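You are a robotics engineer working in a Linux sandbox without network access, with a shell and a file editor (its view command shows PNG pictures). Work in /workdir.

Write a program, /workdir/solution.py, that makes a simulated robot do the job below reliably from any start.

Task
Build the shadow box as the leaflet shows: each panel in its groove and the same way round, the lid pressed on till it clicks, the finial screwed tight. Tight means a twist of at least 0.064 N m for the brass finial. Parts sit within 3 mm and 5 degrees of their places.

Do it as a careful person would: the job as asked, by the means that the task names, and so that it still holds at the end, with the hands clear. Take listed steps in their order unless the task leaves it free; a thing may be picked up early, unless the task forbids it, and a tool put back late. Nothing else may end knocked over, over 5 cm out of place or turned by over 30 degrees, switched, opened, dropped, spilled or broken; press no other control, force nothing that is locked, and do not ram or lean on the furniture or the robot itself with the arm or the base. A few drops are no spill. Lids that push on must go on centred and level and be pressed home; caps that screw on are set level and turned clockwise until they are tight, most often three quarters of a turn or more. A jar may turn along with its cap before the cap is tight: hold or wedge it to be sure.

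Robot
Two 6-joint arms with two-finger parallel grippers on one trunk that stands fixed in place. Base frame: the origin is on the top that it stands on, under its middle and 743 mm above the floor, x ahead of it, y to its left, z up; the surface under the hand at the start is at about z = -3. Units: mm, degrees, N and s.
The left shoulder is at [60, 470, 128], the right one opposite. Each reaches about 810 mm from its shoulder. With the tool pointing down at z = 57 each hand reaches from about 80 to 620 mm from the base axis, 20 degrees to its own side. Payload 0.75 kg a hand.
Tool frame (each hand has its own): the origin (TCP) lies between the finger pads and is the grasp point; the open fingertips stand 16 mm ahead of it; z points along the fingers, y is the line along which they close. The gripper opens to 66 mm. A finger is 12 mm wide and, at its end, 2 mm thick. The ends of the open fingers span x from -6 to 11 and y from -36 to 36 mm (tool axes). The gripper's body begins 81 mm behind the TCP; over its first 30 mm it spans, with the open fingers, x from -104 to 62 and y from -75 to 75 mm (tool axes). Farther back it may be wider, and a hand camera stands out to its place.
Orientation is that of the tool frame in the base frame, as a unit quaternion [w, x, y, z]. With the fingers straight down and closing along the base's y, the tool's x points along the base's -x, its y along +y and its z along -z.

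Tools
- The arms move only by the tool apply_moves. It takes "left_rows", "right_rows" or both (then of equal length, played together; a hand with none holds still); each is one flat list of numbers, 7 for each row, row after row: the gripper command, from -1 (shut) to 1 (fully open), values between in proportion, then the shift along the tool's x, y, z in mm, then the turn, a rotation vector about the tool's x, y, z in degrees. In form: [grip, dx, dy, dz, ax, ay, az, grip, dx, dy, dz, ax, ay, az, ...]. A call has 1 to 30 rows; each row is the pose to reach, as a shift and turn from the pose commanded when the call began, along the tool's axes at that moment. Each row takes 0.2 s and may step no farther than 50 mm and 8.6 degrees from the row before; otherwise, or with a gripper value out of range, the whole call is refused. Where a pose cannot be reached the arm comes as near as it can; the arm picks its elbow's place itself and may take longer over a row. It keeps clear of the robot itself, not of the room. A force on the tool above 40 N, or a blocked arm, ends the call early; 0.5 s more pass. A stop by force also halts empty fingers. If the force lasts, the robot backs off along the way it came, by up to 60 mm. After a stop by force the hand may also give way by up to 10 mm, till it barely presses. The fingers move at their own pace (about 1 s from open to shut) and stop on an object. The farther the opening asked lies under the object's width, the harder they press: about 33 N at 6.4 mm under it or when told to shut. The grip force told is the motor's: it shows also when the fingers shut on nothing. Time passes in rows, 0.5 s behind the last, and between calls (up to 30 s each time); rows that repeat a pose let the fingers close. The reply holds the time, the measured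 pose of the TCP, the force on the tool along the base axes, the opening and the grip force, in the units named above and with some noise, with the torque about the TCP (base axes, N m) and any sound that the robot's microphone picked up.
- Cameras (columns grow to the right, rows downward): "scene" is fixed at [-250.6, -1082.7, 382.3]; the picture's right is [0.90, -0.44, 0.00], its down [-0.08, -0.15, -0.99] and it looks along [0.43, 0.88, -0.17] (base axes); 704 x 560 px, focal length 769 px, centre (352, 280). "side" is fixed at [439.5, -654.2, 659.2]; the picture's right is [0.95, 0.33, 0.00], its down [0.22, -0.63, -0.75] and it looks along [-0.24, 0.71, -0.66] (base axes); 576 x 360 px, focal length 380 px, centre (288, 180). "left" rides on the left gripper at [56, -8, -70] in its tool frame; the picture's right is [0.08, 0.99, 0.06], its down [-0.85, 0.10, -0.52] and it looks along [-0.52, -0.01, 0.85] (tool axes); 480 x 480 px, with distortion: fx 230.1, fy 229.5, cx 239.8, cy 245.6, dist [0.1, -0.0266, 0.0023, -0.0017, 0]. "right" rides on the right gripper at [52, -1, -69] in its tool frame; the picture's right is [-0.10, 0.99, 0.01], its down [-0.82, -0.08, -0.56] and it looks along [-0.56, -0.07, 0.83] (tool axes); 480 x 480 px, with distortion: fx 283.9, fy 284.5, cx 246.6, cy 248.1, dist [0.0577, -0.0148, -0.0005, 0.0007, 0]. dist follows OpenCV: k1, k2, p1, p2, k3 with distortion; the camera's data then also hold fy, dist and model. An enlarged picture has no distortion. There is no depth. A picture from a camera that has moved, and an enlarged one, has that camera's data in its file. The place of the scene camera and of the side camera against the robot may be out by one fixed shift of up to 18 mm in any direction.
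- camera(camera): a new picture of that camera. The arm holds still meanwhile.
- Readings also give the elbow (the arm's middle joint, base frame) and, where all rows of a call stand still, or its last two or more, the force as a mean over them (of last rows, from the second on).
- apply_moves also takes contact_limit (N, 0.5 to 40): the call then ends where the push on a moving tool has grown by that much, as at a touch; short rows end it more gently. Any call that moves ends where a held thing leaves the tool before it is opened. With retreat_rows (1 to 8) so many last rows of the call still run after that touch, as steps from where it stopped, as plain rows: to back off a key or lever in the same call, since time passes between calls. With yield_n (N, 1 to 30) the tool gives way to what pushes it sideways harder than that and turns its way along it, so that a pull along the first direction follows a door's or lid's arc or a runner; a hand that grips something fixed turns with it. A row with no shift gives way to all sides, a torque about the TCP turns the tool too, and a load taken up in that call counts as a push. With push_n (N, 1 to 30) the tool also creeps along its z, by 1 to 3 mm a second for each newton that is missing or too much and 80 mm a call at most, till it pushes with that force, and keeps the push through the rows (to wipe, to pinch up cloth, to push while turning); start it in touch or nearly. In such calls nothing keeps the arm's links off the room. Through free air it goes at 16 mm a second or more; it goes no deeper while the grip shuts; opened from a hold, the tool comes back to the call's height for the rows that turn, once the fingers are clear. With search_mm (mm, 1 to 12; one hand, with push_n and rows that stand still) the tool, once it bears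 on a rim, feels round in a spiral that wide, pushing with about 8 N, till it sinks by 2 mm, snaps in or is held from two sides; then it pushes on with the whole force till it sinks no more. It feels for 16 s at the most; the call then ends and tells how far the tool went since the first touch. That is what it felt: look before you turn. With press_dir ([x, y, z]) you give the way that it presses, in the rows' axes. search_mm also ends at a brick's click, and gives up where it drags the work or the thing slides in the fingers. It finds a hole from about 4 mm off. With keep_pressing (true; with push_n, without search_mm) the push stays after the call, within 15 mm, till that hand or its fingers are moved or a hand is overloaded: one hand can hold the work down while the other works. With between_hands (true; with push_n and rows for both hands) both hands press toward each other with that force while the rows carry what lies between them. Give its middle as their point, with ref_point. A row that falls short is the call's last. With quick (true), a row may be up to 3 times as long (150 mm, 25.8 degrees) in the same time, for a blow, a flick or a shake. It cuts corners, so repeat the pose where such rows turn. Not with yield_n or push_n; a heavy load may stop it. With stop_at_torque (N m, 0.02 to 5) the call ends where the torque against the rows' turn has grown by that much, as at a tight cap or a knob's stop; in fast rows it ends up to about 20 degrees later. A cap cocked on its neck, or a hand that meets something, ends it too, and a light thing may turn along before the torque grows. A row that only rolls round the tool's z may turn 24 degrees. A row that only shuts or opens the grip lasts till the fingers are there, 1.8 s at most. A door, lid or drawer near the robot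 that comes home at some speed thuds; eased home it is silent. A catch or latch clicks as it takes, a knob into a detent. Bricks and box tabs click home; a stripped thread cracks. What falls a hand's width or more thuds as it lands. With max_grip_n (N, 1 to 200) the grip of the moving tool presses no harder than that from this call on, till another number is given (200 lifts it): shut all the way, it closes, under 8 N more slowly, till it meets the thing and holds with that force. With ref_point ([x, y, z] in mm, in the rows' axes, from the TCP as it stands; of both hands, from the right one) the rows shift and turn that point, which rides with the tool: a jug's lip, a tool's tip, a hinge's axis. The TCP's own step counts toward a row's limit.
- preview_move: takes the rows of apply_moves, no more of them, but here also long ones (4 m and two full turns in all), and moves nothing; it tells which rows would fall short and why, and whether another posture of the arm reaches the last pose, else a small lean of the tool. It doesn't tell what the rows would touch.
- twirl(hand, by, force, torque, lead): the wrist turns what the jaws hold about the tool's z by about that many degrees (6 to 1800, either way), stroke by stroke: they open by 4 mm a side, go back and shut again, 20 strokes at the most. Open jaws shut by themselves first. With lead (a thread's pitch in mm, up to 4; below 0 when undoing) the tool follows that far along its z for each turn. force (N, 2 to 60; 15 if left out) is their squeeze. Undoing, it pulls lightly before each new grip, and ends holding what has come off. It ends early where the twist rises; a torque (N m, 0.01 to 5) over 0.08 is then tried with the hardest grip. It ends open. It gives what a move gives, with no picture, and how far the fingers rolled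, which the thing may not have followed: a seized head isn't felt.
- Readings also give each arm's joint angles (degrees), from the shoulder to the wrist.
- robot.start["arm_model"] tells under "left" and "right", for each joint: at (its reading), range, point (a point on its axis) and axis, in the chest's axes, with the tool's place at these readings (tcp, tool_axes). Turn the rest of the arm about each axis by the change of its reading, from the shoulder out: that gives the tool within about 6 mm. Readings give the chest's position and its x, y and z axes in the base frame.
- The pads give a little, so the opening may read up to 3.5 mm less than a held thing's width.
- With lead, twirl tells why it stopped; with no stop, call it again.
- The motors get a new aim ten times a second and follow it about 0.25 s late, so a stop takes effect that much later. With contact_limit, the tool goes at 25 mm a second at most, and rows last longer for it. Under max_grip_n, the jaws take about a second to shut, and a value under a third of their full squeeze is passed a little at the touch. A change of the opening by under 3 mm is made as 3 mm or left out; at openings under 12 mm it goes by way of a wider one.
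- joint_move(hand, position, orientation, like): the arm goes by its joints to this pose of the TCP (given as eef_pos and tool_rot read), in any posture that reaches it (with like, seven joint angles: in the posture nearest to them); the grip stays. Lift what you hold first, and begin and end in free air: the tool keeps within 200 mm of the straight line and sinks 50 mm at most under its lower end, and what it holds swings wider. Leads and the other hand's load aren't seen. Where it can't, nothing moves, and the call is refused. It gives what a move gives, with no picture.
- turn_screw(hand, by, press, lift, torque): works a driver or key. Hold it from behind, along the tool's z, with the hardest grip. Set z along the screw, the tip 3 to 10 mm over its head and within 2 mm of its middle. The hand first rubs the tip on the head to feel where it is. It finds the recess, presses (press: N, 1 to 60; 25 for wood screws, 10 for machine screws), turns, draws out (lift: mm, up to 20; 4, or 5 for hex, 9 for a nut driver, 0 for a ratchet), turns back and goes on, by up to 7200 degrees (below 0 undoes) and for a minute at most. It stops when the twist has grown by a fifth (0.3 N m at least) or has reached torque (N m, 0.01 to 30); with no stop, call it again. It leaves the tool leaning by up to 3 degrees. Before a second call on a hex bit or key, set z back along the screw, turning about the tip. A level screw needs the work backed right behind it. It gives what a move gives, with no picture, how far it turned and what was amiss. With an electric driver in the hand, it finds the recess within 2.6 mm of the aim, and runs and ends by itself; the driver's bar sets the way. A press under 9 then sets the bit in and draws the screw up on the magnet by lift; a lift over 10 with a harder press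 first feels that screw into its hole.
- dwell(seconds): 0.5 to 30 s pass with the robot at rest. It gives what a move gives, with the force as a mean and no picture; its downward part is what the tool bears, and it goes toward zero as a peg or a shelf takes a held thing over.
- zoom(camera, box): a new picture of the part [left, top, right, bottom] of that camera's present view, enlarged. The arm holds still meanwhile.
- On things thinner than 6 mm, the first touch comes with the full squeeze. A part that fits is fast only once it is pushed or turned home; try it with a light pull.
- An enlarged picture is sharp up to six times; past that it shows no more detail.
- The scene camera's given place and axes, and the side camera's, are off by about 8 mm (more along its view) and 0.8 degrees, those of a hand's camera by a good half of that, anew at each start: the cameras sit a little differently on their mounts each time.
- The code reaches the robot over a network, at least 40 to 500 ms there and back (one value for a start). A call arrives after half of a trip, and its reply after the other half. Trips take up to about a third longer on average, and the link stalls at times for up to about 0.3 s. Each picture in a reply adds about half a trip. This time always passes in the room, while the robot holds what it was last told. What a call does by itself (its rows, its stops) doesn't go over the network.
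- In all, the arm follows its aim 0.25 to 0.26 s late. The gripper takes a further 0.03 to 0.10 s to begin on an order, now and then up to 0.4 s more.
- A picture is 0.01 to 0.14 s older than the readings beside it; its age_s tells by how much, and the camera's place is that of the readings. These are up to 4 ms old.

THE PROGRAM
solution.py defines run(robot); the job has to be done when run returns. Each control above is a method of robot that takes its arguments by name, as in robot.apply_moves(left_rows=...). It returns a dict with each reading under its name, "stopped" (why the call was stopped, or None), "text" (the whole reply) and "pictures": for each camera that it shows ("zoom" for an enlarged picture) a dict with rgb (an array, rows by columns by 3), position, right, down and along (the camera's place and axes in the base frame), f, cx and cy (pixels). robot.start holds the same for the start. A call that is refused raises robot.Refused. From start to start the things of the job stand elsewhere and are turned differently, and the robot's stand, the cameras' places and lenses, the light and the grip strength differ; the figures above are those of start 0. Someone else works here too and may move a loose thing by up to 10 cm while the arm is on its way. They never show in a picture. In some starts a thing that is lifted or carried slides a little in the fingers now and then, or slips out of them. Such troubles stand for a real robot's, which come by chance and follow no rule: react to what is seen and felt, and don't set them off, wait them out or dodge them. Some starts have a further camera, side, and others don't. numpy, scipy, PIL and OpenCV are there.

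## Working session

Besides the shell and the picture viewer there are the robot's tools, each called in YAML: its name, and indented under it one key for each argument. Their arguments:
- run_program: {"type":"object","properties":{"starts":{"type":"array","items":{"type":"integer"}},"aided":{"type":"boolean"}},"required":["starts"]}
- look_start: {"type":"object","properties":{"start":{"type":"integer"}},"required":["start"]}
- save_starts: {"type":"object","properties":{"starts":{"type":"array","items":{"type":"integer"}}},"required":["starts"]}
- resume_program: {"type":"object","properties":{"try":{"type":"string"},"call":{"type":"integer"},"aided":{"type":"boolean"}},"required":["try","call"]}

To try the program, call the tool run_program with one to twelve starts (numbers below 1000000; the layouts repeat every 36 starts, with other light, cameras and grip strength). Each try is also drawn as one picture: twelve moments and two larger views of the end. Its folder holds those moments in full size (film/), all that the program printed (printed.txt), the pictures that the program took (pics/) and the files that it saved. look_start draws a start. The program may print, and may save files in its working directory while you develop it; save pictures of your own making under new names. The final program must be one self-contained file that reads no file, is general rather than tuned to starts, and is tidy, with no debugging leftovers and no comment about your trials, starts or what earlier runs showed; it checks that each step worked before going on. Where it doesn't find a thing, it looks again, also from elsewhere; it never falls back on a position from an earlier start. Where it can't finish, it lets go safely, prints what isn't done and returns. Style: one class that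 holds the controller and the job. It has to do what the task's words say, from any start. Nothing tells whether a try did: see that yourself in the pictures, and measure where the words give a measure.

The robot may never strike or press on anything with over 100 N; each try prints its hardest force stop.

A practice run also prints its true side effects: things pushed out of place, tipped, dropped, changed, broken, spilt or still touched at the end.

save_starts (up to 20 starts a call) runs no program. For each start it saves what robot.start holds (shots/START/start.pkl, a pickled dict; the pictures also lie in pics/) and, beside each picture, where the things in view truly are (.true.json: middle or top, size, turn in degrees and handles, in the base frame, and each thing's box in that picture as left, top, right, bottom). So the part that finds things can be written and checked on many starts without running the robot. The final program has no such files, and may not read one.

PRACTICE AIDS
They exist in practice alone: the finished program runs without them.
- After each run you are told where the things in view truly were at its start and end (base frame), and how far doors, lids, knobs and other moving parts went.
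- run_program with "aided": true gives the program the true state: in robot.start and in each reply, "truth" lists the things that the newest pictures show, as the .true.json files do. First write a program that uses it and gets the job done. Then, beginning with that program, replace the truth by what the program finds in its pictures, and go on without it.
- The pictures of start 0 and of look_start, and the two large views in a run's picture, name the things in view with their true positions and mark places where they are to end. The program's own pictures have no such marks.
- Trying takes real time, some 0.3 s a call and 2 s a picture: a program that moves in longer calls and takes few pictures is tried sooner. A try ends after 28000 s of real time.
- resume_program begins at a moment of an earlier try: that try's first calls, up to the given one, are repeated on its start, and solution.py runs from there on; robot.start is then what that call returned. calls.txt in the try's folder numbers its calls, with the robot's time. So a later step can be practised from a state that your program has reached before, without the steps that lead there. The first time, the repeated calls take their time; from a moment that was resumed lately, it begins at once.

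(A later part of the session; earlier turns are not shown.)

```bash
cd /workdir && cat src/f_job.py
```

```text
    # ------------------------------------------------------------------------------------ finding things

    def calibrate(self):
        """Surveys the table, finds the case and the leaflet, and calibrates both arms on the case."""
        self.forget()
        for arm in self.arms:
            x, y = self.posture(arm).tool[:2, 3] * 0.85 + arm.shoulder[:2] * 0.15
            self.slide(arm, shift(x, y, 305) @ DOWN, shift(240, 290 * arm.side, 330) @ DOWN, pace=40)
            self.grip(arm, NARROW)
        self.survey = []
        for arm in self.arms:
            views = []
            for y, yaw, pitch in (260, 90, 18), (230, 90, 0), (140, 90, -15), (200, 25, -24):
                self.travel(arm, shift(230, y * arm.side, 330) @ rz(-yaw * arm.side) @ ry(pitch) @ DOWN)
                views.append(self.snap(arm))
            if arm.tone is None:
                arm.tone = commonest_colour(np.vstack([v.features[:180:4, ::4].reshape(-1, 3) for v in views[:3]]))
                views = [self.balance(view) for view in views]
            self.survey += views
            self.park(arm)
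        self.find(self.case, self.survey)
        self.find(self.leaflet, self.survey)
        self.walls = [wall(self.where(self.leaflet) @ shift(y=200) @ rz(yaw)) for yaw in both(6)]
        for arm in self.arms:
            seen = 0
            for slack, x, y in (50, 0, 0.3), (25, 0.6, 0.6), (10, -0.6, 0.6), (0, 0, 1.4), (0, 0, 0), (0, -0.3, 0.8):
                seen += self.see(self.look_at(arm, self.case, (x, y * arm.side, 1), slack, fresh=True), self.case)
            self.park(arm)
            if seen < 4:
                raise RuntimeError('the case was not seen well enough')

    def find_parts(self):
        for thing in self.lid, *self.boards:
            self.find(thing, self.survey)
        self.find_panels()
        self.unexplored = []
        self.find(self.finial, self.survey)

    def find(self, thing, views=(), search=True):
        """Finds a thing in some views, or else by looking round the table from more and more places.

        Without search, a thing that the views don't show is taken to be where it was.
        """
        lying = np.concatenate([rz(np.arange(0, 360, 30)) @ ry(tilt) for tilt in (90, 60)] + [[np.eye(4)]])
        attitudes, xs, ys = {
            'case': (rz(np.arange(0, 360, 15)), (80, 480), (-220, 220)),
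            'leaflet': (rz(np.arange(-114, -65, 8)), (260, 620), (-280, 280)),
            'left board': (rz(np.arange(0, 180, 10)), (0, 550), (80, 500)),
            'right board': (rz(np.arange(0, 180, 10)), (0, 550), (-500, -80)),
            'lid': (shift(z=12) @ rz(np.arange(0, 180, 12)), (-60, 550), (-520, 520)),
            'finial': (np.concatenate([shift(z=z) @ lying for z in (8, 23)]), (-100, 560), (-560, 580)),
        }.get(thing.name, (None, (-60, 600), (-540, 560)))

        def allowed(x, y):
            return xs[0] < x < xs[1] and ys[0] < y < ys[1]

        def views_round(point, count, tilt, distance, radius=1e3):
            arm = self.nearest_arm(point)
            self.park(self.other(arm))
            self.grip(arm, NARROW)
            return [self.look(arm, point, toward, distance, radius, self.boards)
                    for toward in (rz(np.arange(count) * 360 / count + 50 * self.attempt) @ ry(tilt))[:, :3, 2]]

        def located_in(pictures):
            return self.locate(thing, pictures, self.candidates(thing, pictures, attitudes, allowed))

        def found_in(pictures):
            if thing.name in PANELS:
                return any(self.locate_panel(thing, views_round(pose[:3, 3], 3, 32, 270, 125))
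                           for pose in self.tumbled(thing, pictures)[:2] if allowed(*pose[:2, 3]))
            if thing is self.finial:
                return any(located_in(views_round(glint, 2, 22, 200, 45))
                           for glint in [point for point in self.glints(pictures) if allowed(*point[:2])][:2])
            return located_in(pictures)

        before = thing.spot
        self.lose(thing)
        if views and found_in(views):
            return
        if not search:
            thing.spot = before
            return
        places = np.c_[tuple(grid(*[np.linspace(a + 110, b - 110, 2 + (b - a) // 400) for a, b in (xs, ys)], [0]))]
        places = places[self.room(places + 400 * UP, self.things) > 0]
        places = sorted(places, key=lambda place: norm(place - (thing.last + [(np.mean(xs), np.mean(ys), 0)])[0]))
        if not any(found_in(views_round(place, 3, 18, 370)) for place in thing.last + places):
            raise RuntimeError(f'the {thing.name} is not to be found')

    def glints(self, views):
        """Places near the table where small patches of brass show, the clearest first."""
        found = []
        for view in map(self.placed, views):
            brass = likeness(view.features, BRASS)
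            patch = cv2.GaussianBlur(brass, (0, 0), 3) - 1.5 * cv2.GaussianBlur(brass, (0, 0), 14)
            pixels = np.argwhere((patch == ndimage.maximum_filter(patch, 25)) & (patch > 0.12))[:, ::-1]
            eye, lines = view.pose[:3, 3], sight_lines(view, pixels)
            points = eye + lines * (self.table + 15 - eye[2]) / np.minimum(lines[:, 2:], -1e-3)
            printed = cast(view, pixels, [(self.leaflet.rough, self.placing(self.leaflet))])[1] >= 0
            found += zip(patch[tuple(pixels[~printed].T[::-1])], points[~printed])
        places = []
        for _, point in sorted(found, key=lambda entry: -entry[0]):
            if all(norm(point - place) > 40 for place in places):
                places.append(point)
        return places

    def find_boards(self):
        """Looks at each board from both sides, and gives these views."""
        views = []
        for arm, board in zip(self.arms, self.boards):
            self.park(self.other(arm))
            views.append([self.look(arm, self.on(board, z=45)[:3, 3], (self.where(board) @ rx(tilt))[:3, 2], 330, 160,
                                    self.things) for tilt in both(22)])
            self.find(board, views[-1], search=False)
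        return views

    def find_panels(self):
        views = self.find_boards()
        self.sort_panels(views)
        for panel in self.panels:
            if not any([self.see(view, panel) for view in views[panel.slot[0] is self.boards[1]]]) and self.attempt < 2:
                raise RuntimeError(f'the {panel.name} does not show in a slot')

    def find_again(self, panel):
        """Finds a panel wherever it has got to. Those that wait in their slots go with the boards."""
        self.lose(panel)
        panel.slot, views = None, self.find_boards()
        for waiting in self.panels:
            if waiting.slot:
                board, y, yaw = waiting.slot
                turned = (inv(self.where(waiting)) @ self.where(board) @ rz(yaw))[0, 0] < 0
                self.suppose_in_slot(waiting, (board, -y, yaw + 180) if turned else waiting.slot)
                for view in views[board is self.boards[1]]:
                    self.see(view, waiting)
        self.find(panel)

    # ------------------------------------------------------------------------------------ handling

    def varied(self, costs):
        """Costs with some chance in them after a failure, so that the same choice isn't made again and again."""
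        return costs + self.random.uniform(0, 6 * self.attempt, costs.shape)

    def reach_for(self, arm, thing, grasp, opening):
        """Puts the open fingers round a thing, after a last look at it. grasp is the tool's pose in the thing's frame."""
        self.travel(arm, self.where(thing) @ grasp @ shift(z=-80))
        self.grip(arm, max(opening, 50))
        holder = self.holder(thing)
        self.suppose(thing, self.where(thing), *((3, 2) if holder else ((2.5, 2.5, 1), (0.7, 0.7, 2))), holder)
        if not self.see(self.snap(arm, self.middle(thing), thing.radius + 25), thing):
            raise RuntimeError(f'the {thing.name} is no longer where it was')
        self.grip(arm, opening)
        self.approach(arm, self.where(thing) @ grasp @ shift(z=[-30, -18, -8, 0]), 10)

    def seize(self, arm, thing, grasp, width):
        """Shuts the fingers on a thing where it is width thick, which centres it between them."""
        if not max(width * self.scale - 3.6, EMPTY) < self.grip(arm, 0) < width * self.scale + 2:
            raise RuntimeError(f'the {thing.name} is not between the fingers')
        tool = self.posture(arm).tool
        pose = tool @ nudge(inv(grasp), twist(inv(tool) @ self.where(thing), inv(grasp)) * [1, 0, 1, 0, 1, 0])
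        self.suppose(thing, pose, (2, 0.5, 2), (0.4, 2, 0.4), arm)

    def pick(self, arm, thing, grasp, width, opening, rise):
        self.park(self.other(arm))
        self.reach_for(arm, thing, grasp, opening)
        thing.taken = Record(pose=self.where(thing), opening=opening, rise=rise)
        self.seize(arm, thing, grasp, width)
        self.withdraw(arm, rise * UP)

    def set_down(self, arm, place):
        thing = self.held(arm)
        self.travel(arm, self.tool_for(thing, shift(z=thing.taken.rise) @ place))
        self.approach(arm, self.tool_for(thing, shift(z=[22, 14]) @ place))
        self.slide(arm, self.tool_for(thing, shift(z=-0.5) @ place), pace=4)
        self.let_go(arm, thing.taken.opening)

    def withdraw(self, arm, step):
        """Takes the tool along a straight step, as far as the joints go."""
        tools = shift(*np.outer(step, np.linspace(0, 1, 12))) @ self.aimed(arm)
        reached = np.cumprod(within_limits(solve_joints(arm.shoulder, tools @ arm.trim), LEEWAY)).sum()
        if reached:
            self.slide(arm, tools[reached - 1], pace=10 if self.held(arm) else 15)

    def tool_for(self, thing, pose):
        """Where the tool has to be for the thing that it holds to have a pose."""
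        return pose @ inv(thing.spot.pose)

    def let_go(self, arm, opening, back=55):
        """Opens the fingers and draws the hand back along them."""
        thing = self.held(arm)
        if thing:
            self.suppose(thing, self.where(thing), 5, 4)
        self.grip(arm, opening)
        self.withdraw(arm, -back * self.aimed(arm)[:3, 2])

    # ------------------------------------------------------------------------------------ the case

    def place_case(self):
        """Stands the case where both hands reach over it and each camera can face the panels."""
        case = self.case
        x, y, skew, flip = grid(np.arange(150, 301, 10), np.arange(-60, 61, 10), (0, -15, 15, -30, 30), (0, 180))
        places = np.concatenate([[self.where(case)], shift(x, y, self.table) @ rz(skew + flip)])
        gaps = self.room(apply(self.placing(case, places), case.skin), [case]).min(1)
        elbow = np.min([solve_joints(self.nearest_arm(self.middle(panel)).shoulder,
                                     places @ shift(0, panel.groove * self.scale, 242 * self.scale) @ DOWN)[:, 2]
                        for panel in self.panels], 0)
        cost = (np.abs((heading(places) + 90) % 180 - 90) ** 2 / 100 + norm(places[:, :2, 3] - (205, 0), axis=1) / 10
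                + np.maximum(45 - gaps, 0) / 3 + 100 * (gaps < 12) + np.maximum(45 - elbow, 0) ** 2 / 15)
        if cost[0] < cost.min() + 6:
            return
        best = np.argsort(cost)[:60]
        along, tilt, flip = grid((0, -18, 18), (0, -15, 15, -28, 28), (0, 180))
        grasps = shift(along, 33.5 * self.scale, CASE_TOP * self.scale - 6) @ ry(tilt) @ rz(flip) @ DOWN @ shift(-4)
        plans = []
        for arm in self.arms:
            self.park(arm)
        for arm in self.arms:
            tools = places[np.r_[0, best], None] @ grasps
            fine = np.all([self.ease(arm, poses, [case]) > 10
                           for poses in (tools, tools @ shift(z=-80), shift(z=70) @ tools)], 0)
            roll = solve_joints(arm.shoulder, tools)[..., 5]
            total = (cost[best, None] + np.abs(along) / 4 + np.abs(tilt) / 8 + np.abs(roll[1:] - roll[0]) / 60
                     + 1e3 * ~(fine[0] & fine[1:]))
            place, grasp = np.unravel_index(total.argmin(), total.shape)
            plans.append((total.min(), arm, places[best[place]], grasps[grasp]))
        total, arm, place, grasp = min(plans, key=lambda plan: plan[0])
        if total > 1e3:
            raise RuntimeError('no hand can bring the case near')
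        self.pick(arm, case, grasp, 4, 26, 30)
        self.set_down(arm, place)
        if not self.see(self.look_at(arm, case, (0, 0.4 * arm.side, 1), 20), case):
            raise RuntimeError('the case is not where it was put')

    # ------------------------------------------------------------------------------------ the panels

    def watch(self, watcher, height, yaw, rise=28, distance=290, radius=150):
        """A view of the case, round a point at some height, from the watcher's side of it."""
        across = self.where(self.case)[:3, 1]
        across = rz(yaw)[:3, :3] @ across * np.sign(across[1]) * watcher.side
        self.grip(watcher, NARROW)
        return self.look(watcher, self.on(self.case, z=height)[:3, 3], across + UP * np.tan(np.radians(rise)), distance,
                         radius, [self.case] + [thing for thing in self.things if thing.seat or self.holder(thing)])

    def renew(self, *things):
        """Allows for things having been nudged or having slid in the fingers, the more so after a failure."""
        for thing in things:
            holder = self.holder(thing)
            mm, degrees = np.array([(2, 0.3, 2), (0.2, 2, 0.2)] if holder else (2, 1)) * min(1 + self.attempt, 3)
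            self.suppose(thing, self.where(thing), mm, degrees, holder)

    def measure(self, view, *things):
        for thing in things:
            if not self.see(view, thing):
                raise RuntimeError(f'the {thing.name} is not where it should be')

    def fit_panel(self, panel):
        seat = 0, panel.groove, CASE_FLOOR + PANEL_HEIGHT
        if not self.holder(panel) and norm(twist(self.on(self.case, *seat), self.where(panel))[:3] / (4, 4, 9)) < 1:
            panel.seat = seat
        if not panel.seat:
            self.insert_panel(panel)
        self.check_panel(panel)

    def hold_by_top(self, panel):
        """Gets a panel into a hand that can put it in, and gives that arm."""
        if not self.holder(panel):
            self.take_panel(panel)
        for count in range(4):
            if self.attempt or count:
                self.examine(panel)
            if self.unfitness(self.holder(panel), panel, inv(panel.spot.pose)) < 1:
                return self.holder(panel)
            self.hand_over(panel)
        raise RuntimeError(f'no hand gets a good hold on the {panel.name}')

    def insert_panel(self, panel):
        case, groove, arm = self.case, panel.groove, self.hold_by_top(panel)
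        watcher = self.other(arm)

        def entry(*how):
            return self.tool_for(panel, self.entry(panel, *how))

        def corners():
            """The panel's lower corners, from the groove's mouth."""
            return apply(inv(self.on(case, 0, groove, CASE_TOP)) @ self.placing(panel), lower_corners)

        lower_corners = box(both(PANEL_HALF), [0], [-PANEL_HEIGHT])
        self.travel(arm, entry(17))
        self.renew(case, panel)
        view = self.watch(watcher, 155, -25)
        self.dbg('facing', self.fit(view, panel, rz(180)).support, self.fit(view, panel).support)
        if len(panel.solids) > 1 and self.fit(view, panel, rz(180)).support > self.fit(view, panel).support:
            self.suppose(panel, self.where(panel) @ rz(180), (2, 0.5, 2), (0.4, 2, 0.4), arm)
            self.measure(view, panel, case)
            self.park(watcher)
            self.travel(arm, entry(17))
        else:
            self.measure(view, panel, case)
        self.measure(self.watch(watcher, 155, 25), panel, case)

        # The low corner goes in first and is led against the wall, which leaves all the play to the other one.
        self.hover(arm, entry(5), 105, (0.6, 1, 2, 0.3))
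        self.slide(arm, entry(-4), pace=3)
        self.dbg('in', corners())
        trim = arm.trim
        gap = CASE_INNER * self.scale - corners()[1, 0]
        self.trim(arm, np.r_[(0.9 + 0.6 * gap) * self.where(case)[:3, 0] @ entry(0)[:3, :3], 0], 105)
        self.slide(arm, entry(-5), entry(-19), pace=2)
        self.dbg('down', corners())
        self.renew(case, panel)
        self.measure(self.snap(watcher, self.on(case, z=120)[:3, 3], 135), panel, case)
        self.dbg('seen', corners())
        if corners()[:, 2].max() > -2 or np.abs(corners()[:, 1]).max() > 4:
            raise RuntimeError(f'the {panel.name} did not enter its groove')
        panel.seat = 0, groove, CASE_FLOOR + PANEL_HEIGHT
        arm.trim = trim
        self.approach(arm, [entry(-22, 1, 2.5)] + [entry(-depth, 0.75, 0) for depth in (30, 50, 70)], 60)
        self.dbg('deep', corners())
        self.slide(arm, entry(-82 if groove == GROOVES[0] else -87, 0.75, 0), pace=5)
        self.dbg('end', corners())
        self.let_go(arm, NARROW)

    def check_panel(self, panel):
        """Looks whether a panel has slid home. If that doesn't show, the fingertips push it down and feel for it."""
        case = self.case
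        arm = self.closest_hand(case)
        self.suppose(panel, self.on(case, *panel.seat), (1, 1, 3), 0.5)
        self.renew(case)
        view = self.watch(self.other(arm), 90, 0, 50)
        self.measure(view, case)
        seat = self.on(case, *panel.seat)
        home = self.see(view, panel) and norm(twist(seat, self.where(panel))[:3]) < 2.5
        self.dbg('seat', twist(self.where(panel), seat)[:3])
        if not home:
            self.grip(arm, 0)
            tools = seat @ rz([90, -90]) @ DOWN @ shift(-4, 0, -15)
            tool = tools[np.abs(solve_joints(arm.shoulder, tools)[:, 5]).argmin()]
            self.park(self.other(arm))
            self.travel(arm, shift(z=100) @ tool)
            self.approach(arm, shift(z=[60, 30, 15, 0]) @ tool, 15)
            self.bear_down(arm, 7)
            proud = self.miss(arm, tool, 15)[2]
            self.dbg('felt', proud)
            self.relax(arm)
            self.withdraw(arm, 55 * UP)
            if abs(proud) > 3.5:
                raise RuntimeError(f'the {panel.name} is not down in its groove')
        panel.spot, panel.rough = None, [panel.hull]

    def closest_hand(self, thing):
        return min(self.arms, key=lambda arm: norm(self.posture(arm).tool[:2, 3] - self.middle(thing)[:2]))
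```

```bash
cd /workdir && cat src/g_fallen.py
```

```text
    # ------------------------------------------------------------------------------------ finding a fallen panel

    def new_paint(self, view, panel):
        """Where a view shows a panel's paint, and neither the table nor a known thing accounts for it."""
        paint, features = panel.solids[0].paint, view.features
        pixels = np.argwhere(np.ones(features.shape[:2]))[:, ::-1]
        known = cast(view, pixels, self.screens(view, panel))[1].reshape(len(features), -1)
        blind = ndimage.binary_dilation(np.isin(known, (BLACK, PAPER, WHITE, FROST, paint)), iterations=2)
        if paint == FROST:
            around = np.maximum(ndimage.median_filter(features[..., 0], 25), np.where(known < 0, 0, -9))
            striking = np.clip((features[..., 0] - around) / 0.12, 0, 1) * np.clip(1.5 - 10 * features[..., 1], 0, 1)
        else:
            striking = np.maximum(1 - np.exp(-0.5 * norm(features / [0.2, 0.07, 0.05], axis=2) ** 2), known >= 0)
        return (likeness(features, paint) * striking * ~blind).astype(np.float32)

    def probes(self, panel):
        """Points along the middle of a panel's frame. Of the pane, only the band along its top shows."""
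        return panel_rim(5)[:10 if panel is self.pane else None] * self.scale

    def plausible(self, probes, panel):
        """Whether a panel's probes lie mostly outside the other things, and the pane's clear of the white panel."""
        gaps = self.gaps(probes, panel)
        for thing in self.known():
            if panel is self.pane and thing.hull.paint == WHITE:
                gaps = np.minimum(gaps, distances(probes, [(thing.hull, self.placing(thing))]) - 5.5)
        return np.median(gaps, -1) > -3

    def tumbled(self, panel, views):
        """Poses of the middle of a panel's probes that put these on its paint in all views, the likeliest first."""
        probes = self.probes(panel) - self.probes(panel).mean(0)
        bars, weights, seeds = np.arange(len(probes)) // 10 % 2 * 2, [], []
        for view in map(self.placed, views):
            view = shrink(view, 2)
            weights.append((view, self.new_paint(view, panel)))
            odds = weights[-1][1].astype(float).ravel() + 0.01
            picks = self.random.choice(len(odds), 30000 // len(views), p=odds / odds.sum())
            rows, columns = np.divmod(picks, len(view.features))
            lines = sight_lines(view, np.c_[columns, rows])
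            drop = self.table + 200 * self.random.random((len(lines), 1)) ** 1.5 - view.pose[2, 3]
            seeds.append(view.pose[:3, 3] + lines * drop / np.minimum(lines[:, 2:], -0.3))

        def scatter(poses, mm, radians):
            steps = shift(*self.random.normal(0, mm, (3, len(poses))))
            steps[:, :3, :3] = Rotation.from_rotvec(self.random.normal(0, radians, (len(poses), 3))).as_matrix()
            return poses @ steps

        def score(poses):
            """The length of rim that shows on the paint. Seen edge-on, two bars count as one."""
            points = apply(poses, probes)
            total = np.minimum(points[..., 2].min(1) + 3 - self.table, 0) / 30
            for view, ridges in maps:
                along_sight = np.einsum('ni,nij->nj', unit(poses[:, :3, 3] - view.pose[:3, 3]), poses[:, :3, :3])
                foreshortened = np.sqrt(np.abs(1 - along_sight[:, bars] ** 2))
                apart = np.minimum(0.5 + 2 * np.abs(along_sight[:, 1]) + (panel is self.pane), 1)
                total += apart * (foreshortened * np.tanh(10 * pick_out(view, ridges, points))).mean(1)
            return total

        swarm = scatter(shift(*np.vstack(seeds).T), 0, 9)
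        swarm = swarm @ shift(*self.random.choice(probes, len(swarm)).T)
        for blur, keep in (14, 1000), (9, 400), (5, 200), (3, 100):
            maps = [(view, np.subtract(*[cv2.GaussianBlur(weight, (0, 0), mm * view.f / view.pose[2, 3])
                                         for mm in (blur, 2.5 * blur)])) for view, weight in weights]
            swarm = swarm[np.argsort(-score(swarm))[:keep]]
            for mm in np.linspace(0.7, 0.2, 5) * blur:
                brood = np.concatenate([swarm, scatter(np.tile(swarm, (20, 1, 1)), mm, mm / 55)])
                swarm = brood[score(brood).reshape(-1, keep).argmax(0) * keep + np.arange(keep)]
        distinct = []
        swarm = swarm[np.argsort(-score(swarm))]
        for pose in swarm[self.plausible(apply(swarm, probes), panel)]:
            if all(norm(apply(pose, probes)[:, None] - apply(old, probes), axis=2).min(1).max() > 12 for old in distinct):
                distinct.append(pose)
        return distinct

    def locate_panel(self, panel, views):
        """Seeks a panel in some views, in any attitude. Tells whether it was found."""
        is_pane = panel is self.pane
        turns, height = (rx(np.arange(0, 180, 30)), 5) if is_pane else (FLIPS, PANEL_HEIGHT / 2)
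        poses = [pose @ each @ shift(z=height * self.scale) for pose in self.tumbled(panel, views)[:4] for each in turns]
        poses += [panel.taken.pose] if panel.taken else []
        facing = [max(views, key=lambda view: abs(unit(view.pose[:3, 3] - p[:3, 3]) @ p[:3, 1])) for p in poses]

        def credible(pose, fits):
            return (sum((fit.share - 0.5) * fit.count for fit in fits) > (130 if panel.hull.paint == WHITE else 60)
                    and self.plausible(apply(pose, self.probes(panel)), panel))

        found = self.locate(panel, views, zip(poses, facing), credible)
        if found and is_pane:
            self.rest_pane([self.placed(view) for view in views])
        return found

    def rest_pane(self, views):
        """Swings the pane about its band till it hangs or rests on something, to the side that looks tinted."""
        pane = self.pane
        band = self.on(pane, z=-5.5)
        turns = np.degrees(np.arctan2(band[2, 1], -band[2, 2])) + np.arange(360)
        poses = band @ rx(turns) @ inv(band) @ self.where(pane)
        x, z = grid(np.linspace(-64, 64, 9), np.linspace(0, -100, 34))
        points = apply(self.placing(pane, poses), np.c_[x, 0 * x, z])
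        gaps = self.gaps(points, pane)
        touching = 3 + np.flatnonzero((gaps < -0.015 * z)[3:-2, z < -30].any(1))
        rests = np.array([180, min([180, *touching]), max([180, *touching])])
        rims = [apply(self.placing(pane, poses[rests]), panel_rim(inset)[10:]) for inset in both(3)]
        outer, inner = np.array([[pick_out(view, view.features, rim) for view in views] for rim in rims])
        tint = np.tanh((outer - inner) @ [10, 10, 0]).mean((0, 2))
        unpropped = (rests != 180) & (gaps[rests][:, z > -55].min(1) > 6)
        sunk = points[rests, :, 2].min(1) < self.table - 3
        merit = tint + 0.3 * np.cos(np.radians(2 * turns[rests])) - 0.5 * unpropped - sunk
        self.dbg('rests', rests, tint * 10, (turns[rests] + 90) % 180 - 90, merit * 10)
        self.suppose(pane, poses[rests[merit.argmax()]], 2, 2)

    # ------------------------------------------------------------------------------------ taking a panel

    def gaps(self, points, panel):
        """How far points are from the table and all but one panel. The inside of the case counts as free."""
        return np.min([distances(points, itertools.product(self.case.solids, [self.placing(self.case)])),
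                       self.room(points, [panel, self.case]), points[..., 2] - self.table], 0)

    def holds(self, along, tilt, slant=0, depth=10, opening=24):
        """Ways to hold a panel by each of its edges, with the tool's first and last pose in the panel's frame.

        The tool tilts in the panel's plane and slants out of it. At a moderate slant one finger scoops the edge up;
        at a right angle the fingers pinch a bar of the frame.
        """
        along, tilt, slant = [np.union1d(values, np.negative(values)) for values in (along, tilt, slant)]
        edge, along, tilt, slant, depth, opening, flip = grid(range(4), along, tilt, slant, depth, opening, (0, 180))
        across, out = self.scale * np.array([(70, 50), (50, 70)])[edge % 2].T
        pinch = np.abs(slant) == 90
        scoop = slant * ~pinch
        rim = shift(z=-50 * self.scale) @ ry(90 * edge) @ shift(along * across, 0, out - 5 * pinch)
        tool = shift(z=np.where(pinch, 2, -depth)) @ ry(tilt) @ rz(flip) @ DOWN @ shift(*-FINGERTIP)
        return Record(first=rim @ rx(slant) @ shift(y=np.sign(scoop) * (3 - opening / 2)) @ tool,
                      last=rim @ rx(slant - scoop) @ shift(z=-3.5 * pinch) @ tool, rim=rim,
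                      opening=opening, pinch=pinch, scoop=scoop,
                      cost=np.abs(scoop) / 2 + np.abs(tilt) * (0.2 + pinch) + 8 * np.abs(along) + 15 * pinch
                      + 2 * (10 - depth) + (24 - opening) / 3)

    def entry(self, panel, height, inset=1.8, tilt=5.0):
        """A panel's pose with its lower right corner so high over its groove and so far from the case's wall."""
        corner = self.on(self.case, CASE_INNER - inset, panel.groove, CASE_TOP + height) @ ry(tilt)
        return corner @ shift(-PANEL_HALF * self.scale, 0, PANEL_HEIGHT * self.scale)

    def unfitness(self, arm, panel, grasps):
        """How ill some holds suit an arm for putting a panel into the case. At 1, they don't."""
        x, _, z = np.moveaxis((grasps @ shift(*FINGERTIP))[..., :3, 3], -1, 0)
        elbow = solve_joints(arm.shoulder, self.entry(panel, 17) @ grasps)[..., 2]
        by_top = (np.abs(x) < 27) & (np.abs(z + 9.5) < 4.5) & (lean(grasps @ DOWN) < 18)
        return np.where(by_top, np.clip((40 - elbow) / 13, 0, 1), 1)

    def hold_costs(self, arm, panel, poses, holds):
        """How awkward each hold is at each of a stack of poses of a panel."""
        tools = poses[:, None] @ holds.first
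        body = np.min([self.ease(arm, t, [panel], False) for t in (tools, tools @ shift(z=-80), shift(z=125) @ tools)], 0)
        feasible = (body > 0) & ((holds.scoop == 0) | (holds.scoop * poses[:, None, 2, 1] < -5))
        itself = list(itertools.product(panel.solids if len(panel.solids) > 2 else [panel.hull], [self.placing(panel, np.eye(4))]))
        tips = np.zeros(body.shape)
        for opening in set(holds.opening):
            chosen, pinching = feasible & (holds.opening == opening), holds.pinch & (holds.opening == opening)
            fingers = wire(finger_shape(opening), 6)
            swept = np.vstack([fingers, fingers - 12 * UP, wire(finger_shape(opening / 3)[:2], 6)])
            tips[chosen] = self.gaps(apply(tools[chosen], swept), panel).min(1)
            feasible[:, pinching] &= distances(apply(holds.last[pinching], fingers), itself).min(1) > 2
        return (holds.cost + 2 * np.maximum(15 - body, 0) + 6 * np.maximum(4 - tips, 0) ** 2 + 1e3 * ~feasible
                + np.abs(solve_joints(arm.shoulder, tools)[..., [3, 5]]).sum(-1) / 60 + 20 * self.unfitness(arm, panel, holds.last))

    def take_panel(self, panel):
        """Lifts a panel by the best hold that the things round it allow."""
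        holds = self.holds((0, 0.3, 0.6, 0.85), (0, 12, 30, 55), (0, 22, 45, 90), (6, 10), (10, 24))
        for _ in range(3):
            for arm in self.arms:
                self.park(arm)
            costs = self.varied(np.vstack([self.hold_costs(arm, panel, self.where(panel)[None], holds) for arm in self.arms]))
            if costs.min() < AWKWARD:
                break
            self.drag(panel)
        else:
            raise RuntimeError(f'there is no hold on the {panel.name}')
        number, best = np.unravel_index(costs.argmin(), costs.shape)
        arm, hold = self.arms[number], Record(**{key: values[best] for key, values in vars(holds).items()})
        self.dbg('hold', arm.name, costs.min(), apply(hold.last, FINGERTIP), lean(hold.last @ DOWN), 'pinch' * int(hold.pinch), hold.scoop, hold.opening)
        self.reach_for(arm, panel, hold.first, hold.opening)
        panel.slot, panel.taken = None, Record(pose=self.where(panel), opening=24, rise=60)
        if hold.scoop:
            inward = (self.where(panel) @ hold.rim)[:3, 2] * [-1, -1, 0]
            self.slide(arm, shift(*8 * inward - 2 * UP) @ self.aimed(arm), pace=3)
            self.grip(arm, 0)
            self.slide(arm, shift(*2 * abs(hold.scoop) * (UP + inward / 5)) @ self.aimed(arm), pace=5)
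            self.suppose(panel, self.posture(arm).tool @ inv(hold.last), 5, 5)
        elif hold.pinch:
            self.slide(arm, self.where(panel) @ hold.last @ shift(z=3), pace=2)
        self.seize(arm, panel, hold.last, 10 if hold.pinch else 3)
        self.withdraw(arm, (125 - 2 * abs(hold.scoop)) * UP)

    def drag(self, panel):
        """Slides a lying panel by two fingertips on its face, to where an edge stands out far enough for a hold."""
        middle = self.middle(panel)
        distance, way = grid(np.arange(15, 121, 15), np.arange(0, 360, 20))
        steps = rz(way) @ shift(distance) @ rz(-way)
        poses, holds = steps @ self.where(panel), self.holds((0, 0.6), 0, 45, 16)
        rims = apply(self.placing(panel, poses), panel_rim(0)) + 3 * UP
        blocked = np.maximum.accumulate((self.gaps(rims, panel).min(1) < 0).reshape(-1, 18)).ravel()
        borne = self.gaps(apply(steps, middle + box(both(15), both(15), [-8])), panel).max(1) < 0
        cost = np.min([self.hold_costs(arm, panel, poses, holds) for arm in self.arms], (0, 2))
        cost += distance / 5 + 1e3 * (blocked | ~borne)
        arm = self.nearest_arm(middle)
        tools = shift(*middle) @ rz(np.arange(0, 360, 20)) @ DOWN @ shift(*-FINGERTIP - 1.5 * UP)
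        step = steps[cost.argmin()]
        free = np.min([self.ease(arm, t, [panel], False) for t in (tools, step @ tools, shift(z=60) @ tools)], 0)
        self.dbg('drag', cost.min(), step[:3, 3], free.max())
        if cost.min() > AWKWARD or free.max() < 0:
            raise RuntimeError(f'there is no hold on the {panel.name}')
        tool = tools[free.argmax()]
        self.travel(arm, shift(z=60) @ tool)
        self.grip(arm, 40)
        self.approach(arm, shift(z=[30, 15, 5, 0]) @ tool, 15)
        self.bear_down(arm, 7)
        self.slide(arm, step @ self.aimed(arm), pace=5)
        self.relax(arm)
        self.withdraw(arm, 60 * UP)
        self.find(panel)

    def bed_for(self, panel):
        """A pose on a free part of the table at which a held panel lies as low as the hand allows."""
        arm = self.holder(panel)
        x, y, yaw, slope, roll = self.random.uniform((100, -400, 0, 0, 0), (450, 400, 360, 70, 360), (3000, 5)).T
        poses = shift(x, y) @ rz(yaw) @ ry(slope) @ rz(roll) @ DOWN @ panel.spot.pose
        heights = apply(self.placing(panel, poses), panel.skin)[..., 2]
        poses = shift(z=self.table - heights.min(1)) @ poses
        return poses[np.argmin(np.ptp(heights, axis=1) - 50 * self.ease(arm, self.tool_for(panel, shift(z=10) @ poses)))]

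    def examine(self, panel):
        """Has the other hand look at both faces of a held panel, to tell how it lies in the fingers."""
        arm = self.holder(panel)
        watcher, middle = self.other(arm), shift(z=-self.scale * PANEL_HEIGHT / 2)
        self.park(watcher)
        self.grip(watcher, NARROW)
        self.travel(arm, shift(230, 130 * arm.side, 310) @ rz(-90 * arm.side) @ DOWN)
        views = [self.look_at(watcher, panel, (x, watcher.side, 0.6), 30) for x in both(1)]
        sway = 5 if self.readings[arm.name + '_opening'] > 5 else 0.4

        def support(pose):
            self.suppose(panel, pose, (8, 1 + sway, 8), (sway, 5 + 2 * self.attempt, sway), arm)
            return sum(self.fit(view, panel).support for view in views)

        poses = self.where(panel) @ middle @ FLIPS @ inv(middle)
        support(poses[np.argmax(np.add([support(pose) for pose in poses], (6, 0, 0, 0)))])
        if not any([self.see(view, panel) for view in views]):
            raise RuntimeError(f'the {panel.name} does not show in the fingers')
        self.park(watcher)
        self.park(arm)

    def hand_over(self, panel):
        """Passes a panel to the other hand: by its top edge if that is free, or else by one that leaves it free."""
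        giver = self.holder(panel)
        taker, holds, uniform = self.other(giver), self.holds((0, 0.3), (0, 12)), self.random.uniform
        x, y, z, yaw, slope, roll = uniform((170, -60, 230, 0, 0, 0), (320, 60, 330, 360, 80, 360), (600, 6)).T
        tools = shift(x, y, z) @ rz(yaw) @ ry(slope) @ rz(roll) @ DOWN
        tools = tools[self.ease(giver, tools) > 25]
        takes = (tools @ panel.spot.pose)[:, None] @ holds.last
        (ours, radii), (theirs, _) = [arm_balls(links(arm.shoulder, solve_joints(arm.shoulder, poses)), 24)
                                      for arm, poses in ((giver, tools), (taker, takes))]
        apart = np.min([(norm(theirs - ours[:, None, [i]], axis=-1) - radii).min(-1) - radius for i, radius in enumerate(radii)], 0)
        free = np.min([apart] + [self.ease(taker, takes @ shift(z=-back), [panel]) for back in (0, 80)], 0)
        joints = [solve_joints(arm.shoulder, poses) for arm, poses in ((giver, tools[:, None]), (taker, takes))]
        cost = (holds.cost + 10 * np.maximum(12 - free, 0) - np.minimum(free, 30) / 5
                + self.unfitness(taker, panel, holds.last) * (100 + holds.last[:, 2, 3] / 3)
                + sum(np.abs(q[..., [3, 5]]).sum(-1) for q in joints) / 40)
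        pose, best = np.unravel_index(cost.argmin(), cost.shape)
        self.dbg('hand over', cost.min(), free[pose, best], apply(holds.last[best], FINGERTIP), joints[0][pose], joints[1][pose, best])
        if free[pose, best] < 0:
            raise RuntimeError(f'the {panel.name} cannot be handed over')
        self.travel(giver, tools[pose])
        self.reach_for(taker, panel, holds.last[best], 24)
        opening = self.readings[giver.name + '_opening']
        self.seize(taker, panel, holds.last[best], 3)
        self.let_go(giver, opening + NARROW, 70)
        self.park(giver)
```

```bash
cd /workdir && ls runs | tail -30 | tr '\n' ' '; d=$(ls -d runs/*start126 | tail -1); echo $d; grep -n "fit_finial" $d/log.txt | head; awk '/> fit_finial/{f=1} f' $d/log.txt | grep -v "approach" | grep -B8 -A1 "MISS" | cut -c1-170 | head -50; ls $d/o*_x.jpg
```

```text
040_start142 040_start143 040_start144 040_start145 040_start146 040_start147 040_start148 040_start149 041_start149 042_start168 042_start169 042_start170 042_start171 042_start172 042_start173 042_start174 042_start175 042_start176 042_start177 042_start178 042_start179 043_start174 044_start121 045_start121 046_start180 046_start181 046_start182 046_start183 046_start184 046_start185 runs/030_start126
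239:[411 t912] > fit_finial cpu 70 scale 1.0146
246:[418 t926] FAIL fit_finial the finial is no longer where it was
253:[439 t978] > fit_finial cpu 78 scale 1.0147
286:[532 t1163] FAIL fit_finial the lid is not where it should be
294:[561 t1226] > fit_finial cpu 100 scale 1.0150
307:[589 t1283] FAIL fit_finial the lid is not where it should be
315:[620 t1349] > fit_finial cpu 108 scale 1.0151
328:[648 t1408] FAIL fit_finial the lid is not where it should be
336:[677 t1472] > fit_finial cpu 116 scale 1.0152
[411 t912] > fit_finial cpu 70 scale 1.0146
[411 t912] > stand_finial cpu 70 scale 1.0146
[413 t917] plan 120 0 0 1.07 [400.  405.   11.1] 3.33
[413 t917] > pick left finial cpu 70 scale 1.0146
[418 t926]   MISS 418 l finial 0.05 147 [0. 0. 0. 0. 0. 0.]
[418 t926] FAIL pick the finial is no longer where it was
--
[512 t1118]   grip 19.20
[520 t1138]   see 520 r lid 0.97 501 [-0.9  0.1  0.6 -0.1 -0.1  0.5] misfit 0.00
[520 t1138]   see 520 r finial 0.81 69 [ 0.  -1.9  1.2  0.9  0.   0. ] misfit 0.46
[524 t1149]   see 524 r lid 0.96 646 [-0.3 -0.1  0.2  0.1 -0.  -0.1] misfit 1.08
[524 t1149]   see 524 r finial 0.80 54 [ 1.   1.5 -0.4  0.2 -0.   0. ] misfit 0.27
[527 t1157]   hover [ 0.8  0.7 -2.1  0.1] [-1.  -1.3 -0.6  0.1] [-0.4 -0.3  1.8  0. ]
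[527 t1157] mark [-0.3 -0.4 10.8]
[530 t1162] low [0.5 0.6 4.5]
[532 t1163]   MISS 532 r lid 0.67 628 [0. 0. 0. 0. 0. 0.]
[532 t1163] FAIL fit_finial the lid is not where it should be
--
[571 t1242]   grip 19.20
[578 t1261]   see 578 r lid 0.97 537 [-0.4  0.2  0.5 -0.1 -0.1  0.3] misfit 0.00
[578 t1261]   see 578 r finial 0.94 72 [ 0.8 -1.4  0.8  0.6  0.2  0. ] misfit 1.66
[582 t1272]   see 582 r lid 0.94 495 [-0.   0.1  0.   0.   0.  -0.1] misfit 1.10
[582 t1272]   see 582 r finial 0.90 55 [ 0.5  0.7 -0.2  0.1 -0.1  0. ] misfit 0.07
[584 t1277]   hover [ 1.   2.8 -0.9  0.5] [ 0.3  0.2 -0.5  0.1]
[584 t1277] mark [0.2 0.2 8.4]
[587 t1282] low [-0.3 -0.   4.6]
[589 t1283]   MISS 589 r lid 0.60 464 [0. 0. 0. 0. 0. 0.]
[589 t1283] FAIL fit_finial the lid is not where it should be
--
[630 t1366]   grip 19.20
[637 t1384]   see 637 r lid 0.98 523 [-0.3  0.   0.4 -0.1 -0.1  0.3] misfit 0.00
[637 t1384]   see 637 r finial 0.95 72 [ 0.8 -1.3  0.5  0.   0.2 -0. ] misfit 1.29
[641 t1395]   see 641 r lid 0.95 509 [-0.2 -0.   0.   0.  -0.  -0.1] misfit 0.49
[641 t1395]   see 641 r finial 0.91 55 [ 0.5  0.6 -0.2  0.4 -0.1  0. ] misfit 0.16
[644 t1404]   hover [-1.7 -0.6 -1.1 -0.1] [ 0.9 -0.3 -0.1 -0. ] [ 0.4  0.3 -0.7 -0. ]
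[644 t1404] mark [0.4 0.3 8.3]
[646 t1407] low [0.1 1.2 4.3]
[648 t1408]   MISS 648 r lid 0.61 507 [0. 0. 0. 0. 0. 0.]
[648 t1408] FAIL fit_finial the lid is not where it should be
runs/030_start126/o008_leaflet_x.jpg
runs/030_start126/o008_lid_x.jpg
runs/030_start126/o014_left_x.jpg
runs/030_start126/o028_lid_x.jpg
runs/030_start126/o031_lid_x.jpg
runs/030_start126/o097_clear_x.jpg
runs/030_start126/o418_finial_x.jpg
runs/030_start126/o532_lid_x.jpg
runs/030_start126/o589_lid_x.jpg
runs/030_start126/o648_lid_x.jpg
```

```bash
cd /workdir && sed -n 1,260p src/d_estimate.py
```

```text
# ---------------------------------------------------------------------------------------- the job


class ShadowBoxBuilder:
    """The controller and the job. A step that fails raises RuntimeError and is tried again."""

    # Unknown in each arm: six joint offsets, the give of two wrist joints, the twist of the camera's mount.
    ARM_SPREAD = np.r_[[2.0] * 6, 0.5, 0.5, [3.0] * 3, [0.008] * 3]
    ARM_USUAL = np.r_[[0.0] * 6, 0.7, 0.7, [0.0] * 6]
    # The kit's scale and the table's height come first.
    SPREAD = np.r_[0.05, 6.0, ARM_SPREAD, ARM_SPREAD]
    USUAL = np.r_[1.0, -3.0, ARM_USUAL, ARM_USUAL]

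    def __init__(self, robot):
        self.robot, self.readings = robot, robot.start
        self.random = np.random.default_rng(0)
        self.at_rest, self.clicks, self.attempt = False, 0, 0
        self.twists = [0.05]  # what the wrist reads while the finial runs freely
        self.arms = []
        for index, (name, side) in enumerate(SIDES.items()):
            arm = Record(name=name, side=side, shoulder=np.array([60.3, 470 * side, 128.1]), opening=66.0, tone=None,
                         errors=slice(2 + 14 * index, 16 + 14 * index), way=np.zeros(6), trim=np.eye(4),
                         adrift=True, at_work=False)
            picture = robot.start['pictures'][name]
            camera = shift(*picture['position'])
            camera[:3, :3] = Rotation.from_matrix(np.c_[picture['right'], picture['down'], picture['along']]).as_matrix()
            arm.command = self.read_tool(arm)
            arm.mount = inv(arm.command) @ camera
            arm.aim = solve_joints(arm.shoulder, arm.command)
            self.arms.append(arm)
        self.case = self.new_thing('case', case_shape(), rough=4, flat=True, mistakable=[rz(180)])
        self.leaflet = self.new_thing('leaflet', leaflet_shape(), flat=True, scaled=False, least=0.55)
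        self.leaflet.middle *= 0.3  # its lower part is what the cameras mostly see
        self.boards = [self.new_thing(name + ' board', [solid(box(both(95), both(105), (0, 16)), OAK)], flat=True,
                                      mistakable=[rz(90), shift(y=20), shift(y=-20)], least=0.55)
                       for name in SIDES]
        self.panels = [self.new_thing(name, shape, bounds=PANELS['sky panel'][0].corners, least=0.5)
                       for name, shape in PANELS.items()]
        for panel, groove in zip(self.panels, GROOVES):
            panel.groove = groove
        self.pane = self.panels[-1]
        self.lid = self.new_thing('lid', lid_shape())
        self.finial = self.new_thing('finial', finial_shape(), least=0.6)
        self.things = [self.case, self.leaflet, *self.boards, *self.panels, self.lid, self.finial]
        self.forget()

    def forget(self):
        """Begins all estimates anew."""
        self.unknowns, self.covariance = self.USUAL.copy(), np.diag(self.SPREAD ** 2)
        self.spots, self.sightings, self.survey = [], [], []
        self.unexplored = [solid(box((-100, 700), both(450), (0, 115)))]
        self.walls = [solid(box((410, 700), both(450), (0, 270))), wall(shift(520) @ rz(-90))]
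        for thing in self.things:
            thing.spot = None

    @staticmethod
    def new_thing(name, solids, rough=None, bounds=None, flat=False, scaled=True, mistakable=(), least=0.68):
        """Its first few solids (rough) make its outline. A flat thing stands level on the table.

        It can be mistaken for itself in some other poses, and counts as seen when a least share of its edges shows.
        Its spot is the estimate of its pose. It may wait in a board's slot; once it is built in, it has a seat in the
        case's frame.
        """
        corners = np.vstack([part.corners for part in solids]) if bounds is None else bounds
        low, high = corners.min(0), corners.max(0)
        hull = solid(corners[ConvexHull(corners).vertices], solids[0].paint)
        return Record(name=name, solids=solids, rough=solids[:rough], hull=hull, middle=(low + high) / 2,
                      skin=wire([hull], 25), radius=norm(high - low) / 2,
                      flat=flat, scaled=scaled, mistakable=mistakable, least=least, spot=None, seat=None,
                      slot=None, taken=None, last=[])

    # ------------------------------------------------------------------------------------ estimates

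    @property
    def scale(self):
        return self.unknowns[0]

    @property
    def table(self):
        return self.unknowns[1]

    def other(self, arm):
        return self.arms[arm is self.arms[0]]

    def read_tool(self, arm):
        pose = shift(*self.readings[arm.name + '_eef_pos'])
        pose[:3, :3] = Rotation.from_quat(np.roll(self.readings[arm.name + '_tool_rot'], -1)).as_matrix()
        return pose

    def read_joints(self):
        return {arm.name: solve_joints(arm.shoulder, self.read_tool(arm)) for arm in self.arms}

    def joint_errors(self, arm, torques):
        errors = self.unknowns[arm.errors]
        return errors[:6] + np.r_[0, 0, 0, errors[6:8], 0] * torques

    def posture(self, arm, read=None):
        """Where an arm truly is at some joint readings, by default the present ones."""
        q = (read or self.read_joints())[arm.name]
        torques = weight_torques(links(arm.shoulder, q))
        q = q + self.joint_errors(arm, torques)
        frames = links(arm.shoulder, q)
        return Record(q=q, frames=frames, torques=torques, tool=frames[5],
                      camera=frames[5] @ nudge(arm.mount, self.unknowns[arm.errors][8:]))

    def size(self, thing):
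        return self.scale if thing.scaled else 1.0

    def where(self, thing):
        spot = thing.spot
        if not spot and not thing.seat:
            raise RuntimeError(f'the place of the {thing.name} is not known')
        if not spot:
            return self.on(self.case, *thing.seat)
        return self.posture(spot.holder).tool @ spot.pose if spot.holder else spot.pose

    def known(self, but=()):
        """The things whose places are known."""
        return [t for t in self.things if (t.spot or t.seat and self.case.spot) and not any(t is other for other in but)]

    def placing(self, thing, pose=None):
        """Takes a thing's nominal coordinates to the base frame."""
        return (self.where(thing) if pose is None else pose) * np.r_[[self.size(thing)] * 3, 1]

    def middle(self, thing):
        return apply(self.placing(thing), thing.middle)

    def suppose(self, thing, pose, mm, degrees, holder=None):
        """Begins a new estimate of a thing's pose. In a hand, its spreads lie along the tool's axes."""
        spread = np.r_[np.ones(3) * mm, np.radians(np.ones(3) * degrees)]
        level = thing.flat and not holder
        if level:
            pose = shift(*pose[:2, 3], self.table) @ rz(heading(pose))
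            spread[2:5] = 0.1, 0.001, 0.001
        if holder:
            pose = inv(self.posture(holder).tool) @ pose
        thing.spot = Record(pose=pose, supposed=pose, spread=spread, holder=holder, level=level,
                            scaled=thing.scaled, index=None)

    def lose(self, thing):
        """Gives up a thing's estimate, and notes where to look for it first."""
        if thing.spot:
            thing.last, thing.spot = [np.r_[self.middle(thing)[:2], 30]] * 2, None

    def expectation(self, arm, read, spot):
        """A spot's pose, the camera's pose, and how the one moves against the other with the unknowns."""
        watching = self.posture(arm, read)
        postures, parent = [(arm, watching, -1)], np.eye(4)
        if spot.holder:
            postures.append((spot.holder, self.posture(spot.holder, read), 1))
            parent = postures[1][1].tool
        pose, eye, tool_axes = parent @ spot.pose, watching.camera[:3, 3], watching.tool[:3, :3]
        jacobian = np.zeros((6, len(self.unknowns) + 6))
        for limb, posture, sign in postures:
            turns = sign * np.radians(swing(*joint_axes(posture.frames), pose[:3, 3]))
            jacobian[:, limb.errors][:, :8] += np.c_[turns, (turns * posture.torques)[:, 3:5]]
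        jacobian[:3, arm.errors][:, 8:11] = -tool_axes
        jacobian[:, arm.errors][:, 11:] = -swing(tool_axes.T, eye, pose[:3, 3])
        jacobian[:3, 0] = spot.scaled * (eye - pose[:3, 3]) / self.scale
        jacobian[:3, -6:-3] = jacobian[3:, -3:] = parent[:3, :3]
        return pose, watching.camera, jacobian

    def uncertainty(self, spot):
        """The covariance of the unknowns and of one spot."""
        count = len(self.unknowns)
        if spot.index is None:
            return block_diag(self.covariance[:count, :count], np.diag(spot.spread ** 2))
        index = np.r_[:count, spot.index]
        return self.covariance[np.ix_(index, index)]

    def adjust(self, rounds=2):
        """Least squares over all sightings, for the unknowns and the poses of all spots."""
        count = len(self.unknowns)
        for _ in range(rounds):
            weights = np.concatenate([self.SPREAD] + [spot.spread for spot in self.spots]) ** -2.0
            normal = np.diag(weights)
            pull = weights * np.concatenate([self.USUAL - self.unknowns] + [twist(s.supposed, s.pose) for s in self.spots])
            for spot in self.spots:
                if spot.level:
                    z = spot.index.start + 2
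                    pull[z] = weights[z] * (self.table - spot.pose[2, 3])
                    pull[1] -= pull[z]
                    normal[1, 1] += weights[z]
                    normal[1, z] = normal[z, 1] = -weights[z]
            for sighting in self.sightings:
                pose, camera, jacobian = self.expectation(sighting.arm, sighting.read, sighting.spot)
                index, seen = np.r_[:count, sighting.spot.index], sighting.seen.copy()
                seen[:3, 3] *= self.scale if sighting.spot.scaled else 1
                miss = twist(camera @ seen, pose) + sighting.rest
                sighting.misfit = miss @ sighting.weight @ miss
                weight = sighting.weight / (1 + sighting.settled * sighting.misfit / 30)
                sighting.settled = True
                normal[np.ix_(index, index)] += jacobian.T @ weight @ jacobian
                pull[index] += jacobian.T @ weight @ miss
            self.covariance = inv(normal)
            step = self.covariance @ pull
            self.unknowns += step[:count]
            for spot in self.spots:
                spot.pose = nudge(spot.pose, step[spot.index])

    # ------------------------------------------------------------------------------------ seeing

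    def make_view(self, arm, picture):
        return Record(arm=arm, read=self.read_joints(), pose=self.posture(arm).camera, f=picture['f'],
                      centre=np.array([picture['cx'], picture['cy']]) - 0.5, features=colour_features(picture['rgb']),
                      white=colour_features(np.full((1, 1, 3), 255)).max(),
                      openings={name: round(self.readings[name + '_opening']) for name in SIDES})

    @staticmethod
    def balance(view):
        """Takes the table's colour out of a view, at the view's own exposure."""
        view.features -= view.arm.tone
        sample = view.features[::6, ::6].reshape(-1, 3)
        grey = sample[(norm(sample[:, 1:], axis=1) < 0.06) & (sample[:, 0] > -0.7), 0]
        exposure = np.median(np.r_[grey, np.zeros(100)])
        view.features[..., 0] -= exposure
        view.white -= view.arm.tone[0] + exposure
        return view

    def placed(self, view):
        """A view, with its camera's pose by the present estimate."""
        view.pose = self.posture(view.arm, view.read).camera
        return view

    def screens(self, view, thing):
        """All that might hide a thing in a view."""
        hands = [(finger_shape(view.openings[arm.name]) + HAND_BODY * (arm is not view.arm),
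                  self.posture(arm, view.read).tool) for arm in self.arms]
        return hands + [(t.rough, self.placing(t)) for t in self.known([thing])]

    def fit(self, view, thing, turned=np.eye(4), tries=8):
        """The best fit of a thing in a view, within what is known of its pose."""
        expected, view.pose, jacobian = self.expectation(view.arm, view.read, thing.spot)
        covariance = jacobian @ self.uncertainty(thing.spot) @ jacobian.T + np.diag([0.3] * 3 + [2e-5] * 3)
        expected, others, size = expected @ turned, self.screens(view, thing), self.size(thing)
        distance = norm(apply(expected, thing.middle) - view.pose[:3, 3])
        doubt = np.sqrt(np.linalg.eigvalsh(view.pose[:3, :2].T @ covariance[:3, :3] @ view.pose[:3, :2])[-1]) / distance
        coarse = shrink(view, int(np.clip(view.f * min(doubt / 3, thing.radius / distance / 50), 1, 4)))
        maps, best = paint_maps(coarse, thing.rough), None
        for attempt in range(tries):
            pose = nudge(expected, (attempt > 1) * self.random.multivariate_normal(np.zeros(6), covariance))
            if attempt:
                pixel = project(coarse, apply(pose, thing.middle))[0]
                step = best_shift(coarse, maps, thing.rough, self.placing(thing, pose),
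                                  int(np.clip(3 * doubt * coarse.f, 2, 100)), others)[1]
                axis = np.cross(*unit(sight_lines(coarse, np.array([pixel, pixel + step]))))
                pose = nudge(view.pose, np.r_[0, 0, 0, axis]) @ inv(view.pose) @ pose
            if doubt * view.f > 6:
                pose = fit_edges(coarse, thing.rough, size, pose, expected, covariance, others, (9, 7, 6, 5, 4, 3, 2)).pose
            fit = fit_edges(view, thing.solids, size, pose, expected, covariance, others, (4, 3, 2, 1.5, 1, 1))
            fit.support -= twist(fit.pose, expected) @ np.linalg.solve(covariance, twist(fit.pose, expected))
            if best is None or fit.support > best.support:
                best = fit
            if best.share > 0.8 or not best.count:
                break
        return best

    def see(self, view, thing):
        """Fits a thing in a view and, if enough of its edges are there, takes that into the estimate."""
        fit = self.fit(view, thing)
```

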